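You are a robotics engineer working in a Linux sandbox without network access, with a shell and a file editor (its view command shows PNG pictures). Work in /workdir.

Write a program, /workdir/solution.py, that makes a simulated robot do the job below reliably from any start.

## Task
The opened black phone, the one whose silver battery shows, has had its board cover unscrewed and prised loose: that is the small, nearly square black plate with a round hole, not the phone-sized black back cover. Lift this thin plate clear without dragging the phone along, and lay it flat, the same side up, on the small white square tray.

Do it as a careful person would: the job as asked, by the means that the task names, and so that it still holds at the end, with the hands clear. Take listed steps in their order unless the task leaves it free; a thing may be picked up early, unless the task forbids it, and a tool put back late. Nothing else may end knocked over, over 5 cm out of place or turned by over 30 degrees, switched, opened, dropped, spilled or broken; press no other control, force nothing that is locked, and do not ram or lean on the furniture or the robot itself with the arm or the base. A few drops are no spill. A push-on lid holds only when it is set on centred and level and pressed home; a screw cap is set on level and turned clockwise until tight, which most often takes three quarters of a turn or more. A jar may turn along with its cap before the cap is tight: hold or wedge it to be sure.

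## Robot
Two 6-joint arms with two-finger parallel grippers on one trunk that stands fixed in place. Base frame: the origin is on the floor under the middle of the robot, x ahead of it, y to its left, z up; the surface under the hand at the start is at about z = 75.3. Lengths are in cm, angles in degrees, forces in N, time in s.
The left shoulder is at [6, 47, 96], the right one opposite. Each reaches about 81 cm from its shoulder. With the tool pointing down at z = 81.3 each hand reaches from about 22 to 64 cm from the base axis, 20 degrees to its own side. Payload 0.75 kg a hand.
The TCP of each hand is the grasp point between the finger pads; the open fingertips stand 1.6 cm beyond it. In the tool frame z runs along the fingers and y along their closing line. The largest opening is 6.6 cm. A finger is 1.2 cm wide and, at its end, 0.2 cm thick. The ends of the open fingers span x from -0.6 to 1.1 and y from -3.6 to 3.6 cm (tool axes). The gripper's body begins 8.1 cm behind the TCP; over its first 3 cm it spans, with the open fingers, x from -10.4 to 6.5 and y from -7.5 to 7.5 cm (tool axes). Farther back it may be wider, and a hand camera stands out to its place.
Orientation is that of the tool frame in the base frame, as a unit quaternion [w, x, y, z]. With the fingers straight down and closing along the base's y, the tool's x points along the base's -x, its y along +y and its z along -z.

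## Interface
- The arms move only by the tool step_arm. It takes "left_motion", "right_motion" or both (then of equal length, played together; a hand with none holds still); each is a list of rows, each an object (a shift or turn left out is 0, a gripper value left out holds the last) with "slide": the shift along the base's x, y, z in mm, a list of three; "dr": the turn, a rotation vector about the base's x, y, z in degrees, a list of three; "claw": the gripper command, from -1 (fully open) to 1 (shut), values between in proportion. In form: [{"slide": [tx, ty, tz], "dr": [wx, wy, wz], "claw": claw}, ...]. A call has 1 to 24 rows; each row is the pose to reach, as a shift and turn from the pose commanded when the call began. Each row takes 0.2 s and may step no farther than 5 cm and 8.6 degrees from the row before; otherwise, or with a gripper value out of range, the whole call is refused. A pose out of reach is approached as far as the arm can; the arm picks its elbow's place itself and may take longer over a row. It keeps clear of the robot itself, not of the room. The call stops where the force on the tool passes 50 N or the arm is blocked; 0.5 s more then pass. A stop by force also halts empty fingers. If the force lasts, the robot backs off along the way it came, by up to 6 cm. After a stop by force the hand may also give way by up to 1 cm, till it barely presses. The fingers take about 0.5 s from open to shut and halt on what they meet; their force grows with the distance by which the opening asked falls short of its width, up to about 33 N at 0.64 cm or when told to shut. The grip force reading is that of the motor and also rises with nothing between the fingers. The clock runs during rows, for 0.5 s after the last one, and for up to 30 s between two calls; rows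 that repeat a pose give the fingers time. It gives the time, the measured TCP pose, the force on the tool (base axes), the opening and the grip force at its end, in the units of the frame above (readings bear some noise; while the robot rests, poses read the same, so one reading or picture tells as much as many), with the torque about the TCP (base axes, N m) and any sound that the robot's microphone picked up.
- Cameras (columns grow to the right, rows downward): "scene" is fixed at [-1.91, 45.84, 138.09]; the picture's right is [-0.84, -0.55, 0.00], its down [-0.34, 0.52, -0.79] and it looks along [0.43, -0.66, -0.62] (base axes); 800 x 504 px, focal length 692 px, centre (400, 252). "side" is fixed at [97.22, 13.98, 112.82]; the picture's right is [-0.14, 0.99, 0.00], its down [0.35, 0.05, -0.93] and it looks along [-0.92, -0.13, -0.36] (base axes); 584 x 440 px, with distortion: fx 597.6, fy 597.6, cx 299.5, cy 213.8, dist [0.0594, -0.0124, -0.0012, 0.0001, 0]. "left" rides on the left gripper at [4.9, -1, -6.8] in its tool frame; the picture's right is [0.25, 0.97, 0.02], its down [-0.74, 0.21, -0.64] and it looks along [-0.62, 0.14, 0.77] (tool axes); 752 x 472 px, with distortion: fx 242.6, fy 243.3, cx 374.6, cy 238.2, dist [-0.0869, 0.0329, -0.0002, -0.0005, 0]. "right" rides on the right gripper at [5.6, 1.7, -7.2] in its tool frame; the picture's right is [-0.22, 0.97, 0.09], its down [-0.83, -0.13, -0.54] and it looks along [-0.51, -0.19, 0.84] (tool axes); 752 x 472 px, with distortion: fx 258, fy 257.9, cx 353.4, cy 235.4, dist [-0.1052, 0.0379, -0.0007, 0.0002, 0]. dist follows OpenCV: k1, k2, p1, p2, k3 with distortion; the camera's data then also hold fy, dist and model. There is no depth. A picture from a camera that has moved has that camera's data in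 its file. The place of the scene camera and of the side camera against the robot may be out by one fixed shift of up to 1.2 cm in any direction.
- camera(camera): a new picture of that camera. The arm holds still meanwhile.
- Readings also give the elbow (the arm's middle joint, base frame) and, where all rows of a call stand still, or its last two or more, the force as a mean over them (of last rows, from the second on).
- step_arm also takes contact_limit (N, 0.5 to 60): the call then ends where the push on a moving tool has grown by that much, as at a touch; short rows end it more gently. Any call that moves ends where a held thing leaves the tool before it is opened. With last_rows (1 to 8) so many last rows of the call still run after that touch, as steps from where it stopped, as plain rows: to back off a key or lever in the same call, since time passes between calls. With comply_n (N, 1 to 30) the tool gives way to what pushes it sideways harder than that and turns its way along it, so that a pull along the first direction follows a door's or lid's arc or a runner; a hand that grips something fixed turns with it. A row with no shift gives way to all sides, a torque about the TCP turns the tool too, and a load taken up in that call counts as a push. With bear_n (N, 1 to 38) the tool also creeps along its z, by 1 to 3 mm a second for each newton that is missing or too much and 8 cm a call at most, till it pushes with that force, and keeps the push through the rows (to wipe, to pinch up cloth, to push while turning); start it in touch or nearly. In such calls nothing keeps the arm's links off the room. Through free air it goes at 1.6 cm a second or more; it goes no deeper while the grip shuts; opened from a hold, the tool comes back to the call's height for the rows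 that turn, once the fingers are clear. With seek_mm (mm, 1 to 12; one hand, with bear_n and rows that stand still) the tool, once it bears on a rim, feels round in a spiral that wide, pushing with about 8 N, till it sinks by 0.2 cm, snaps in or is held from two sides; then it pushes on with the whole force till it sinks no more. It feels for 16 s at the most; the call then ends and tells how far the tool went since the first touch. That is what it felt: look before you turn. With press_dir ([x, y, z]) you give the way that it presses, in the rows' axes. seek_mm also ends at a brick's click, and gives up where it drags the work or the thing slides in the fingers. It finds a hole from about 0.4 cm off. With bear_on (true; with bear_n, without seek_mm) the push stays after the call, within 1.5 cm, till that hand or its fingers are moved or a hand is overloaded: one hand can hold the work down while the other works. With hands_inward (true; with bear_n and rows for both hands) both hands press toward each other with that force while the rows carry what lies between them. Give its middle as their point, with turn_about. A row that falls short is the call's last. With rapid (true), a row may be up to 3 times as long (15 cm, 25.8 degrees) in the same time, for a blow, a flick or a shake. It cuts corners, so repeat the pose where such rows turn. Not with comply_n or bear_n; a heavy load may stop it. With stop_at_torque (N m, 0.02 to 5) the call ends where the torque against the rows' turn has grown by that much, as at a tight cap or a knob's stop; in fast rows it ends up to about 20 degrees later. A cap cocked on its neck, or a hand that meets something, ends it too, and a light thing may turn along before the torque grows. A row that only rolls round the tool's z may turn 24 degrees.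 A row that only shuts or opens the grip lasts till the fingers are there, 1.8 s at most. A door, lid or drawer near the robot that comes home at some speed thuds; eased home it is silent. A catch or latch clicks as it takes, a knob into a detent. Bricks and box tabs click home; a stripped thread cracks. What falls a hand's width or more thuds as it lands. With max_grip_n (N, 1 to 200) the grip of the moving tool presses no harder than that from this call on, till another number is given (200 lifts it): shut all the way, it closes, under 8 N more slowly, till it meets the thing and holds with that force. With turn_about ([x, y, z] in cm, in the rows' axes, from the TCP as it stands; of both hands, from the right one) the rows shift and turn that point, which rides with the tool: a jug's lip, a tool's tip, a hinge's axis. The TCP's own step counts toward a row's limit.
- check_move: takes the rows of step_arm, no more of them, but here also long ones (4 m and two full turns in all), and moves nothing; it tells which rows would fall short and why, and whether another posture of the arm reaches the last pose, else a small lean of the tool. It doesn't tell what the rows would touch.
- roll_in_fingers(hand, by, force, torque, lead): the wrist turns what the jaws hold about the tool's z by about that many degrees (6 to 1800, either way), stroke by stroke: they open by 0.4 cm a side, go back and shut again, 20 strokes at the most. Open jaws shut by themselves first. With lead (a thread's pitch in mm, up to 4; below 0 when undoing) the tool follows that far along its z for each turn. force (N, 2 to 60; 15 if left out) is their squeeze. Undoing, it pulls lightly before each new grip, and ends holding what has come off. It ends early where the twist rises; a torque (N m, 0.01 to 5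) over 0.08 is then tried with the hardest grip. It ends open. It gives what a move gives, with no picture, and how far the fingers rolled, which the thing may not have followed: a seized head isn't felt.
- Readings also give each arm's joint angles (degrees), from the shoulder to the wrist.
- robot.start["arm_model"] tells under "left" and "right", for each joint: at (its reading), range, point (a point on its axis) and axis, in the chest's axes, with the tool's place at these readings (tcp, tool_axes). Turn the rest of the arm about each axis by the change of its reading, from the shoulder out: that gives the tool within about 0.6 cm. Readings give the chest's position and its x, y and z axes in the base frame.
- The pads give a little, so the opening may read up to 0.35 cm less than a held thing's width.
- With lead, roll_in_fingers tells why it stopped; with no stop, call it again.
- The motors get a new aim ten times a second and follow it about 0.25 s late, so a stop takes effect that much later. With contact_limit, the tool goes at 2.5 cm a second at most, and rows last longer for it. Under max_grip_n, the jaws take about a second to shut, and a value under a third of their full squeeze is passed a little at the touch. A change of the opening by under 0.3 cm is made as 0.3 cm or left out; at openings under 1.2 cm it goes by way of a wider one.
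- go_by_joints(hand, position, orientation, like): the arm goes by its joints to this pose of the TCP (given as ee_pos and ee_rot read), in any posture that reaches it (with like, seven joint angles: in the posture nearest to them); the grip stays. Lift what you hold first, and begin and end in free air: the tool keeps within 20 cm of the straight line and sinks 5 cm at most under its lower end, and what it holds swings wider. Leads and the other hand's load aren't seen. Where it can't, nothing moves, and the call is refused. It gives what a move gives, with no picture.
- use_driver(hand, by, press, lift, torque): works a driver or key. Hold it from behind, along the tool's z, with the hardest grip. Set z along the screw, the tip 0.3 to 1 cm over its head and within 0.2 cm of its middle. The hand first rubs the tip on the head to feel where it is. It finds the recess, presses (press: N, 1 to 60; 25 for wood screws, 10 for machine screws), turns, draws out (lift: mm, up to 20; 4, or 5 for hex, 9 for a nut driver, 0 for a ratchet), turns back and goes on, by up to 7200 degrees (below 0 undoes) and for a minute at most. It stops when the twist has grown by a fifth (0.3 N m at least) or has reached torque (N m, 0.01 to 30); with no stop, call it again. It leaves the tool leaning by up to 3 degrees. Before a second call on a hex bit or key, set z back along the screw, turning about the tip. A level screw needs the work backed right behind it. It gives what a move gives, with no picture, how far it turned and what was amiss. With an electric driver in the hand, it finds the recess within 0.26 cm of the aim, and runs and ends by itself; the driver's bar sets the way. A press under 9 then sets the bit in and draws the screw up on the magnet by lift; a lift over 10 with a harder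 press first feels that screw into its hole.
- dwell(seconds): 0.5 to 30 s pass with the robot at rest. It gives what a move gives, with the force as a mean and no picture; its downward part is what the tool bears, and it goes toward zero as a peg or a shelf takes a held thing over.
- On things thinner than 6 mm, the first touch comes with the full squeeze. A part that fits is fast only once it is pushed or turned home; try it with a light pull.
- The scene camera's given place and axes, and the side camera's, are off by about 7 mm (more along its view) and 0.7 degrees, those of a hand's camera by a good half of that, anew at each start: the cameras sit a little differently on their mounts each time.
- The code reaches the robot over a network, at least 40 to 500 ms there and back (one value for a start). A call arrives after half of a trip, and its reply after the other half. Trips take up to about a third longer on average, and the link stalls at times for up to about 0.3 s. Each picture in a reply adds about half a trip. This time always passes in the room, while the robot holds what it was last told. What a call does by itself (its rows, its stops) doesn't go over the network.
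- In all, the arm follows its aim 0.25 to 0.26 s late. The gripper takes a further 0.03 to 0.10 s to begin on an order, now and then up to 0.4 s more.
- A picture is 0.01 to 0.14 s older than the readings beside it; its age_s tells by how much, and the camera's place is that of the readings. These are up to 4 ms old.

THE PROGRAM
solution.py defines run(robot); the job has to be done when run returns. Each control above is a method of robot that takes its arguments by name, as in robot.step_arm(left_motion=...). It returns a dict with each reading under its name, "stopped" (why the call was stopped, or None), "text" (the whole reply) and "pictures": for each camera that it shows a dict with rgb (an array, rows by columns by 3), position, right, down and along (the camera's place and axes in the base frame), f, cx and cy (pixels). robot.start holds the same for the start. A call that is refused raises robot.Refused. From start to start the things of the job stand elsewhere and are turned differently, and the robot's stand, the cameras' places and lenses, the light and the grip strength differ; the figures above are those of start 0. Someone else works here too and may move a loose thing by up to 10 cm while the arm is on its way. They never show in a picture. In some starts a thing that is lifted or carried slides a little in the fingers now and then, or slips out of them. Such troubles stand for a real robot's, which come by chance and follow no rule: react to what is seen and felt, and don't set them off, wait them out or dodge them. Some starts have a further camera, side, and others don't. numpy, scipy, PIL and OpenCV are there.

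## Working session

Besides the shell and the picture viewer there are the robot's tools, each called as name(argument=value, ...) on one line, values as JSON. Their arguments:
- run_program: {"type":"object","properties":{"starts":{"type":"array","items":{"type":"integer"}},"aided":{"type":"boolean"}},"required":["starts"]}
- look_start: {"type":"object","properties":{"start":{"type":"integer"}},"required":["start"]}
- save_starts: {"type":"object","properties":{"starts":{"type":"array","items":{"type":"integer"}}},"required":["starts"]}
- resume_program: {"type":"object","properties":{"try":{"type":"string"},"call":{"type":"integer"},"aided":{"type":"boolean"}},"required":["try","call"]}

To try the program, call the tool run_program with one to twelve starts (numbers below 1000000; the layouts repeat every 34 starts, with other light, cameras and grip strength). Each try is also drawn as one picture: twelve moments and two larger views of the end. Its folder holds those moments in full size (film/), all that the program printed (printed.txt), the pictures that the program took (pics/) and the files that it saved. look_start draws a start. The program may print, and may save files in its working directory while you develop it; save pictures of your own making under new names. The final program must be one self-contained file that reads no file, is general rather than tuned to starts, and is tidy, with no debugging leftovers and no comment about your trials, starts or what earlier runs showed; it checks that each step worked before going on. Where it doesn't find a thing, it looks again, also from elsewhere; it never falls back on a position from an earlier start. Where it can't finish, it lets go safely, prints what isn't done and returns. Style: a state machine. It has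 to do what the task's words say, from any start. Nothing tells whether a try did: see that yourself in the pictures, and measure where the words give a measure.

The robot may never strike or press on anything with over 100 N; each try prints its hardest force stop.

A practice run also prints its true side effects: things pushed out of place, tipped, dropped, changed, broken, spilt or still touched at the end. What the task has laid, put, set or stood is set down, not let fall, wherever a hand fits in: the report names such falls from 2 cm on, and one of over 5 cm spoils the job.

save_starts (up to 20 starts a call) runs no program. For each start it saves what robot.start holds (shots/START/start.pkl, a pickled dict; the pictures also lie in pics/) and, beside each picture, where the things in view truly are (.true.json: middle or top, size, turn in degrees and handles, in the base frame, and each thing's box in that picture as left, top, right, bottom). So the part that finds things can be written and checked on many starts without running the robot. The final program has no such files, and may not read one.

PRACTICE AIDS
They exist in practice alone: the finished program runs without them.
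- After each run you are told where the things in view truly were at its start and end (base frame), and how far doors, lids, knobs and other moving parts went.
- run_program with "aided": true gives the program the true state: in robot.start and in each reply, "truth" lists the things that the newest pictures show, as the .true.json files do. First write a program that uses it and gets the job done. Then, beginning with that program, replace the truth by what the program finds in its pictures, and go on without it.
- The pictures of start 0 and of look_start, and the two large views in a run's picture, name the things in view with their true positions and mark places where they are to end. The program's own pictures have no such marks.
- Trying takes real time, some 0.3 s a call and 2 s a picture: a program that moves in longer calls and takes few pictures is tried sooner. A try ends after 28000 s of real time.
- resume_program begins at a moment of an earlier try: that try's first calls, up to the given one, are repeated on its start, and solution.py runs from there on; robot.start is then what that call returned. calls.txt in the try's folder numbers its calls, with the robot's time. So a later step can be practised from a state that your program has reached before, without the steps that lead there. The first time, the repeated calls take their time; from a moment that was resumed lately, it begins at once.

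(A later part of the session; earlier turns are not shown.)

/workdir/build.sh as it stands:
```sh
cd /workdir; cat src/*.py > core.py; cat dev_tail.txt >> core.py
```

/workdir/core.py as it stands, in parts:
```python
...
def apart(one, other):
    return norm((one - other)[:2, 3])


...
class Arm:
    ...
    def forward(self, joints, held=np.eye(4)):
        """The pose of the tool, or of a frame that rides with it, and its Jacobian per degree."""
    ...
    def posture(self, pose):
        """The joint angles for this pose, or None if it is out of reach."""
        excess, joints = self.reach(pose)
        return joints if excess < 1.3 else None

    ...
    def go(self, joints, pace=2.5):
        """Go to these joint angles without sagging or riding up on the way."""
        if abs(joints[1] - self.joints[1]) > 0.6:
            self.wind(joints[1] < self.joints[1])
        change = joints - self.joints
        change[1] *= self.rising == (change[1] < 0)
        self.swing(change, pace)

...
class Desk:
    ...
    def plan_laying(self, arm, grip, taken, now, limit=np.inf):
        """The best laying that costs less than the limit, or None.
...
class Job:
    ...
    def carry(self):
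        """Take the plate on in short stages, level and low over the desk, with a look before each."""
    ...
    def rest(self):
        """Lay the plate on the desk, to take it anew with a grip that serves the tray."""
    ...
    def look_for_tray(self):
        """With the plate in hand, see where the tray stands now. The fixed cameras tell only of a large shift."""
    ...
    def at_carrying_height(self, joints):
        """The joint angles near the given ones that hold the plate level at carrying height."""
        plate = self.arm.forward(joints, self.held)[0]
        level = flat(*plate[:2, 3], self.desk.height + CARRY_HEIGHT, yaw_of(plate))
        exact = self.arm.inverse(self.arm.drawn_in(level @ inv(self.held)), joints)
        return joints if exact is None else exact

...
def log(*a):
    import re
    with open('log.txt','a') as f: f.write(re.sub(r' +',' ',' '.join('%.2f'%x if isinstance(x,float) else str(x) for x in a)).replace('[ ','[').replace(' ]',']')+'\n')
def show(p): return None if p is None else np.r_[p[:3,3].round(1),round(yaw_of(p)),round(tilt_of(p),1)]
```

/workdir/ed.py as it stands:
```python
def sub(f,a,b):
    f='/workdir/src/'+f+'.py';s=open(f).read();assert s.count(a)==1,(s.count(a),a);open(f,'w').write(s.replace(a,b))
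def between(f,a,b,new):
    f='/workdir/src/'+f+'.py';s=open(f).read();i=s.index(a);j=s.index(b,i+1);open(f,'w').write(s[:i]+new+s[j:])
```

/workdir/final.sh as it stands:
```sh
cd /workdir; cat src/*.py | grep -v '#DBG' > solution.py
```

```bash
cd /workdir && grep -n "^carry\|^wind\|^grip\|^==" runs/032_start3013/log.txt | cut -c1-110 | head -60
```

```text
1:== survey 0.00
3:== approach 0.00
4:grip left 0 12
5:wind True 6.00 0.38
6:wind False 15.80 -0.54
11:== touch 27.50
15:wind True 5.30 0.72
18:wind False 6.40 -0.87
28:== back_off 56.80
29:wind True 7.40 0.46
31:== touch 68.60
32:wind False 6.90 -0.60
43:== pinch 84.60
46:== lift 87.10
51:wind True 7.60 0.53
54:== carry 97.00
57:carry [42.7 8.6 78.2 79. 1.4] 5.21 9.82 False
58:wind False 7.20 -0.71
62:carry [42.9 6. 78.2 59. 0.5] 5.21 10.01 False
67:carry [43.1 2.6 78.1 38. 0.5] 5.21 9.67 False
71:carry [43.3 -0.3 78.3 16. 0.1] 5.21 10.26 False
74:carry [43.1 -1.4 77.9 3. 0.6] 5.21 9.90 False
78:carry [43.6 -0.6 78.4 16. 0.1] 5.21 10.32 False
82:wind True 7.20 1.08
85:carry [43.5 -1.5 78.9 3. 0.7] 5.21 9.79 False
89:wind False 6.10 -1.15
93:carry [43.5 -0.3 78. 16. 0.5] 5.21 10.24 False
95:wind True 5.10 0.61
98:carry [43.3 -1.3 78.2 3. 0.6] 5.21 9.85 False
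101:carry [43.8 -0.5 79.2 16. 0.7] 5.21 10.28 False
104:carry [43.4 -1.4 78.6 3. 0.5] 5.21 9.79 False
107:wind False 6.20 -0.78
110:carry [43.7 -0.3 78.2 16. 0.3] 5.21 10.26 False
113:wind True 7.10 0.98
117:carry [43.5 -1.4 78.7 3. 0.9] 5.21 9.78 False
118:wind False 7.20 -1.02
122:carry [43.6 -0.3 78.1 16. 0.5] 5.21 10.26 False
125:wind True 6.10 0.73
129:carry [43.2 -1.2 78.3 3. 0.8] 5.21 9.76 False
131:wind False 6.20 -0.89
135:carry [43.4 -0.5 78.5 16. 0.4] 5.21 10.33 False
137:wind True 7.10 0.92
141:carry [43.5 -1.4 78.7 3. 0.9] 5.21 9.82 False
143:wind False 7.20 -0.88
147:carry [43.4 -0.3 77.8 16. 0.7] 5.21 10.13 False
149:wind True 7.20 1.02
153:carry [43.3 -1.3 78.7 4. 0.9] 5.21 9.79 False
157:wind False 6.10 -0.79
161:carry [43.7 -0.5 78.4 16. 0.3] 5.21 10.27 False
165:wind True 7.30 1.30
168:carry [43.6 -1.5 78.8 3. 0.9] 5.21 9.75 False
171:wind False 6.30 -0.90
175:carry [43.6 -0.3 78.3 16. 0.4] 5.21 10.25 False
178:wind True 7.20 0.91
182:carry [43.4 -1.3 78.7 3. 0.6] 5.21 9.79 False
185:wind False 6.30 -0.82
189:carry [43.6 -0.4 78.4 16. 0.3] 5.21 10.28 False
192:carry [43.3 -1.1 77.7 4. 0.6] 5.21 9.90 False
195:carry [43.6 -0.4 77.9 16. 0.3] 5.21 10.24 False
199:wind True 6.00 1.02
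```

```bash
cd /workdir && grep "^carry\|^tray by" runs/032_start3013/log.txt | cut -c1-90 | sed -n 1,36p
```

```text
tray by None [44. -16.8 76. -45. 1.8] 1.06
carry [42.7 8.6 78.2 79. 1.4] 5.21 9.82 False
tray by None [44.5 -17.5 75.2 -44. 1.8] 1.08
carry [42.9 6. 78.2 59. 0.5] 5.21 10.01 False
tray by None None 0
tray by scene [48.3 -17.6 77.4 -40. 0.5] 1.11
carry [43.1 2.6 78.1 38. 0.5] 5.21 9.67 False
tray by None [44.6 -15.9 75.9 -45. 4.1] 1.05
carry [43.3 -0.3 78.3 16. 0.1] 5.21 10.26 False
tray by None [45.3 -17.5 74.9 -44. 5.] 0.97
carry [43.1 -1.4 77.9 3. 0.6] 5.21 9.90 False
tray by None [44.8 -16. 75.9 -45. 4.] 1.04
carry [43.6 -0.6 78.4 16. 0.1] 5.21 10.32 False
tray by None [45.3 -17.5 74.9 -44. 5.] 0.98
carry [43.5 -1.5 78.9 3. 0.7] 5.21 9.79 False
tray by None [44.6 -15.9 75.9 -45. 4.1] 1.05
carry [43.5 -0.3 78. 16. 0.5] 5.21 10.24 False
tray by None [45.2 -17.5 74.9 -44. 4.9] 0.96
carry [43.3 -1.3 78.2 3. 0.6] 5.21 9.85 False
tray by None [44.7 -15.9 75.9 -45. 4.2] 1.03
carry [43.8 -0.5 79.2 16. 0.7] 5.21 10.28 False
tray by None [45.3 -17.5 74.9 -44. 5.] 0.97
carry [43.4 -1.4 78.6 3. 0.5] 5.21 9.79 False
tray by None [44.7 -15.9 75.9 -45. 4.2] 1.03
carry [43.7 -0.3 78.2 16. 0.3] 5.21 10.26 False
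tray by None [45.3 -17.5 74.9 -44. 5.1] 0.96
carry [43.5 -1.4 78.7 3. 0.9] 5.21 9.78 False
tray by None [44.7 -15.9 75.9 -45. 4.] 1.03
carry [43.6 -0.3 78.1 16. 0.5] 5.21 10.26 False
tray by None [45.2 -17.5 74.9 -44. 5.1] 0.96
carry [43.2 -1.2 78.3 3. 0.8] 5.21 9.76 False
tray by None [44.7 -16. 75.9 -45. 4.1] 1.04
carry [43.4 -0.5 78.5 16. 0.4] 5.21 10.33 False
tray by None [45.3 -17.5 74.9 -44. 5.] 0.97
carry [43.5 -1.4 78.7 3. 0.9] 5.21 9.82 False
tray by None [44.6 -15.7 75.9 -45. 4.1] 1.04
```

```bash
cd /workdir && cat > e.py <<'EOF'
from ed import *
between('f_job','    def carry(self):','    def rest(self):','''    def carry(self):
        """Take the plate on in short stages, level and low over the desk, with a look and a new plan before each.

        Sightings from different sides differ a little; if that keeps shifting the goal, the last plan holds.
        """
        arm, desk, taken = self.arm, self.desk, self.arm.joints
        stages, setbacks = np.inf, 0
        while setbacks < 8:
            if setbacks < 3:
                self.look_for_tray()
                laying = desk.plan_laying(arm, self.grip, taken, arm.joints)
            if laying is None:
                break
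            goal = self.at_carrying_height(arm.posture(laying.plate @ self.grip.tool))
            before, stages = stages, max(apart(arm.pose, arm.forward(goal)[0]) / 4, norm(goal - arm.joints) / 25)
            setbacks += stages > before - 0.2
            log("carry", show(arm.pose @ self.held), arm.opening, laying.cost, laying.on_tray, stages, setbacks)  #DBG
            if stages < 0.4:
                self.laid = inv(desk.tray) @ laying.plate
                return self.set_down if laying.on_tray else self.rest
            arm.go(self.at_carrying_height(arm.joints + (goal - arm.joints) / np.ceil(stages)), 2.0)
        return self.rest

''')
EOF
python e.py && sh build.sh && cp core.py solution.py && python -c "import solution"
```

```text
(no output)
```

run_program(starts=[3013])

```text
start 3013: the program ran to its end; ended at 282 s after 214 calls; force stops 0; side effects: none; picture: runs/033_start3013/film.png
truly, at the start (base frame, cm): board cover middle [42.4, 9.7, 76.7], turned 84.0 degrees; battery tray middle [46.6, -16.8, 76.0], turned -40.0 degrees; open phone middle [46.6, 8.7, 76.2], turned 84.0 degrees; phone battery middle [47.8, 8.6, 76.5], turned 84.0 degrees; phone middle [58.9, -28.4, 79.9], turned 118.0 degrees; phone middle [59.5, -29.3, 80.0], turned 118.0 degrees; speaker cover middle [53.1, 8.0, 76.5], turned 84.0 degrees; phone middle [60.4, -29.8, 80.0], turned 118.0 degrees; phone middle [61.0, -30.6, 80.0], turned 118.0 degrees; phone frame middle [61.8, -31.2, 80.0], turned 118.0 degrees; wrist strap middle [65.4, -14.2, 76.8], its own corners [[72.5, -16.2, 76.7], [72.7, -14.2, 76.7], [72.7, -14.2, 76.5], [72.5, -16.2, 76.5]], 54% lying open; phone middle [62.9, -31.7, 79.6], turned 118.0 degrees; wrist strap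 middle [66.7, -12.1, 76.6], its own corners [[72.7, -15.5, 76.2], [73.4, -13.5, 76.2], [73.4, -13.5, 76.1], [72.7, -15.5, 76.1]], 61% lying open; phone middle [64.3, -32.8, 80.1], turned 117.0 degrees; key tag middle [67.3, -15.1, 76.1], turned to -0.3 degrees (shut -85.0, open 85.0); screw dish middle [61.1, 15.2, 76.7], turned 48.0 degrees
truly, at the end (base frame, cm): board cover middle [46.8, -16.8, 76.3], turned -40.0 degrees; battery tray middle [46.6, -16.8, 76.0], turned -40.0 degrees; phone middle [58.9, -28.4, 79.9], turned 118.0 degrees; phone middle [59.5, -29.3, 80.0], turned 118.0 degrees; wrist strap middle [65.4, -14.2, 76.8], its own corners [[72.5, -16.2, 76.7], [72.7, -14.2, 76.7], [72.7, -14.2, 76.5], [72.5, -16.2, 76.5]], 54% lying open; phone middle [60.4, -29.8, 80.0], turned 118.0 degrees; wrist strap middle [66.7, -12.1, 76.6], its own corners [[72.7, -15.5, 76.2], [73.4, -13.5, 76.2], [73.4, -13.5, 76.1], [72.7, -15.5, 76.1]], 61% lying open; phone middle [61.0, -30.6, 80.0], turned 118.0 degrees; key tag middle [67.3, -15.1, 76.1], turned to -0.3 degrees (shut -85.0, open 85.0); phone frame middle [61.8, -31.2, 80.0], turned 118.0 degrees; phone middle [62.9, -31.7, 79.6], turned 118.0 degrees; phone middle [64.3, -32.8, 80.1], turned 117.0 degrees; speaker cover middle [52.9, 8.1, 76.5], turned 84.0 degrees; phone battery middle [47.6, 8.7, 76.5], turned 84.0 degrees; back cover middle [69.9, -2.7, 76.4], turned -147.0 degrees; open phone middle [46.5, 8.8, 76.2], turned 84.0 degrees
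truly, parts that move: key tag turns from -85 (shut) to 85 (open) degrees: -0.3 at the start, -0.3 to -0.3 on the way, -0.3 at the end; swivel cap turns from 0 (shut) to 360 (open) degrees: 0 at the start, 0 to 0 on the way, 0 at the end; swabs drawer slides from 0 (shut) to 90 (open) mm: -0 at the start, -0 to -0 on the way, -0 at the end; cameras drawer slides from 0 (shut) to 90 (open) mm: 0 at the start, 0 to 0 on the way, 0 at the end
Done: the board cover lies flat on the tray.
```

```bash
cd /workdir && grep "^carry\|^== \|^grip" runs/033_start3013/log.txt | cut -c1-90; sh final.sh; awk 'length>120' solution.py; grep -c "log(\|show(\|\.info\|DBG" solution.py; python -c "import solution" && cp solution.py final_034.py && md5sum solution.py
```

```text
== survey 0.00
== approach 0.00
grip left 0 12
== touch 27.40
== pinch 57.00
== lift 59.60
== carry 68.60
carry [42.5 8.5 77.9 79. 1.1] 5.21 10.47 False 2.49 0
carry [42.7 5.7 77.8 59. 0.7] 5.21 10.05 False 1.69 0
carry [43.1 2.5 78.4 38. 0.5] 5.21 9.70 False 0.86 0
carry [43.1 -0.6 78.2 16. 0.5] 5.21 10.26 False 1.13 1
carry [43.2 -1.4 78.7 3. 0.6] 5.21 9.83 False 0.59 1
carry [43.4 -0.4 77.9 16. 0.4] 5.21 10.18 False 1.14 2
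carry [43.2 -1.2 78.3 4. 0.6] 5.21 9.77 False 0.56 2
carry [43.3 -0.1 77.8 17. 0.5] 5.21 10.17 False 1.14 3
carry [43.2 -1.2 78.4 4. 0.9] 5.21 10.17 False 0.55 3
carry [43.3 -1.7 78.3 -9. 0.4] 5.21 10.17 False 0.05 3
== rest 135.70
== approach 161.30
grip right 0 12
== touch 201.70
== pinch 218.20
== lift 220.90
== carry 230.80
carry [43.3 -0.1 78.3 -8. 2.5] 5.21 0.85 True 4.26 0
carry [44.6 -2.6 78.8 -14. 1.] 5.21 0.76 True 3.58 0
carry [45.4 -6.2 78.5 -21. 0.3] 5.21 0.61 True 2.70 0
carry [45.9 -9.6 78.5 -29. 0.1] 5.21 0.42 True 1.84 0
carry [46.2 -13.3 78.5 -36. 0.2] 5.21 0.24 True 0.93 0
carry [45.9 -16.9 78.6 -42. 0.5] 5.21 0.11 True 0.07 0
== set_down 244.50
== release 260.20
== inspect 272.00
== withdraw 275.70
0
1f58e3eb6c7def27fc20b6fdae52d0de  solution.py
```

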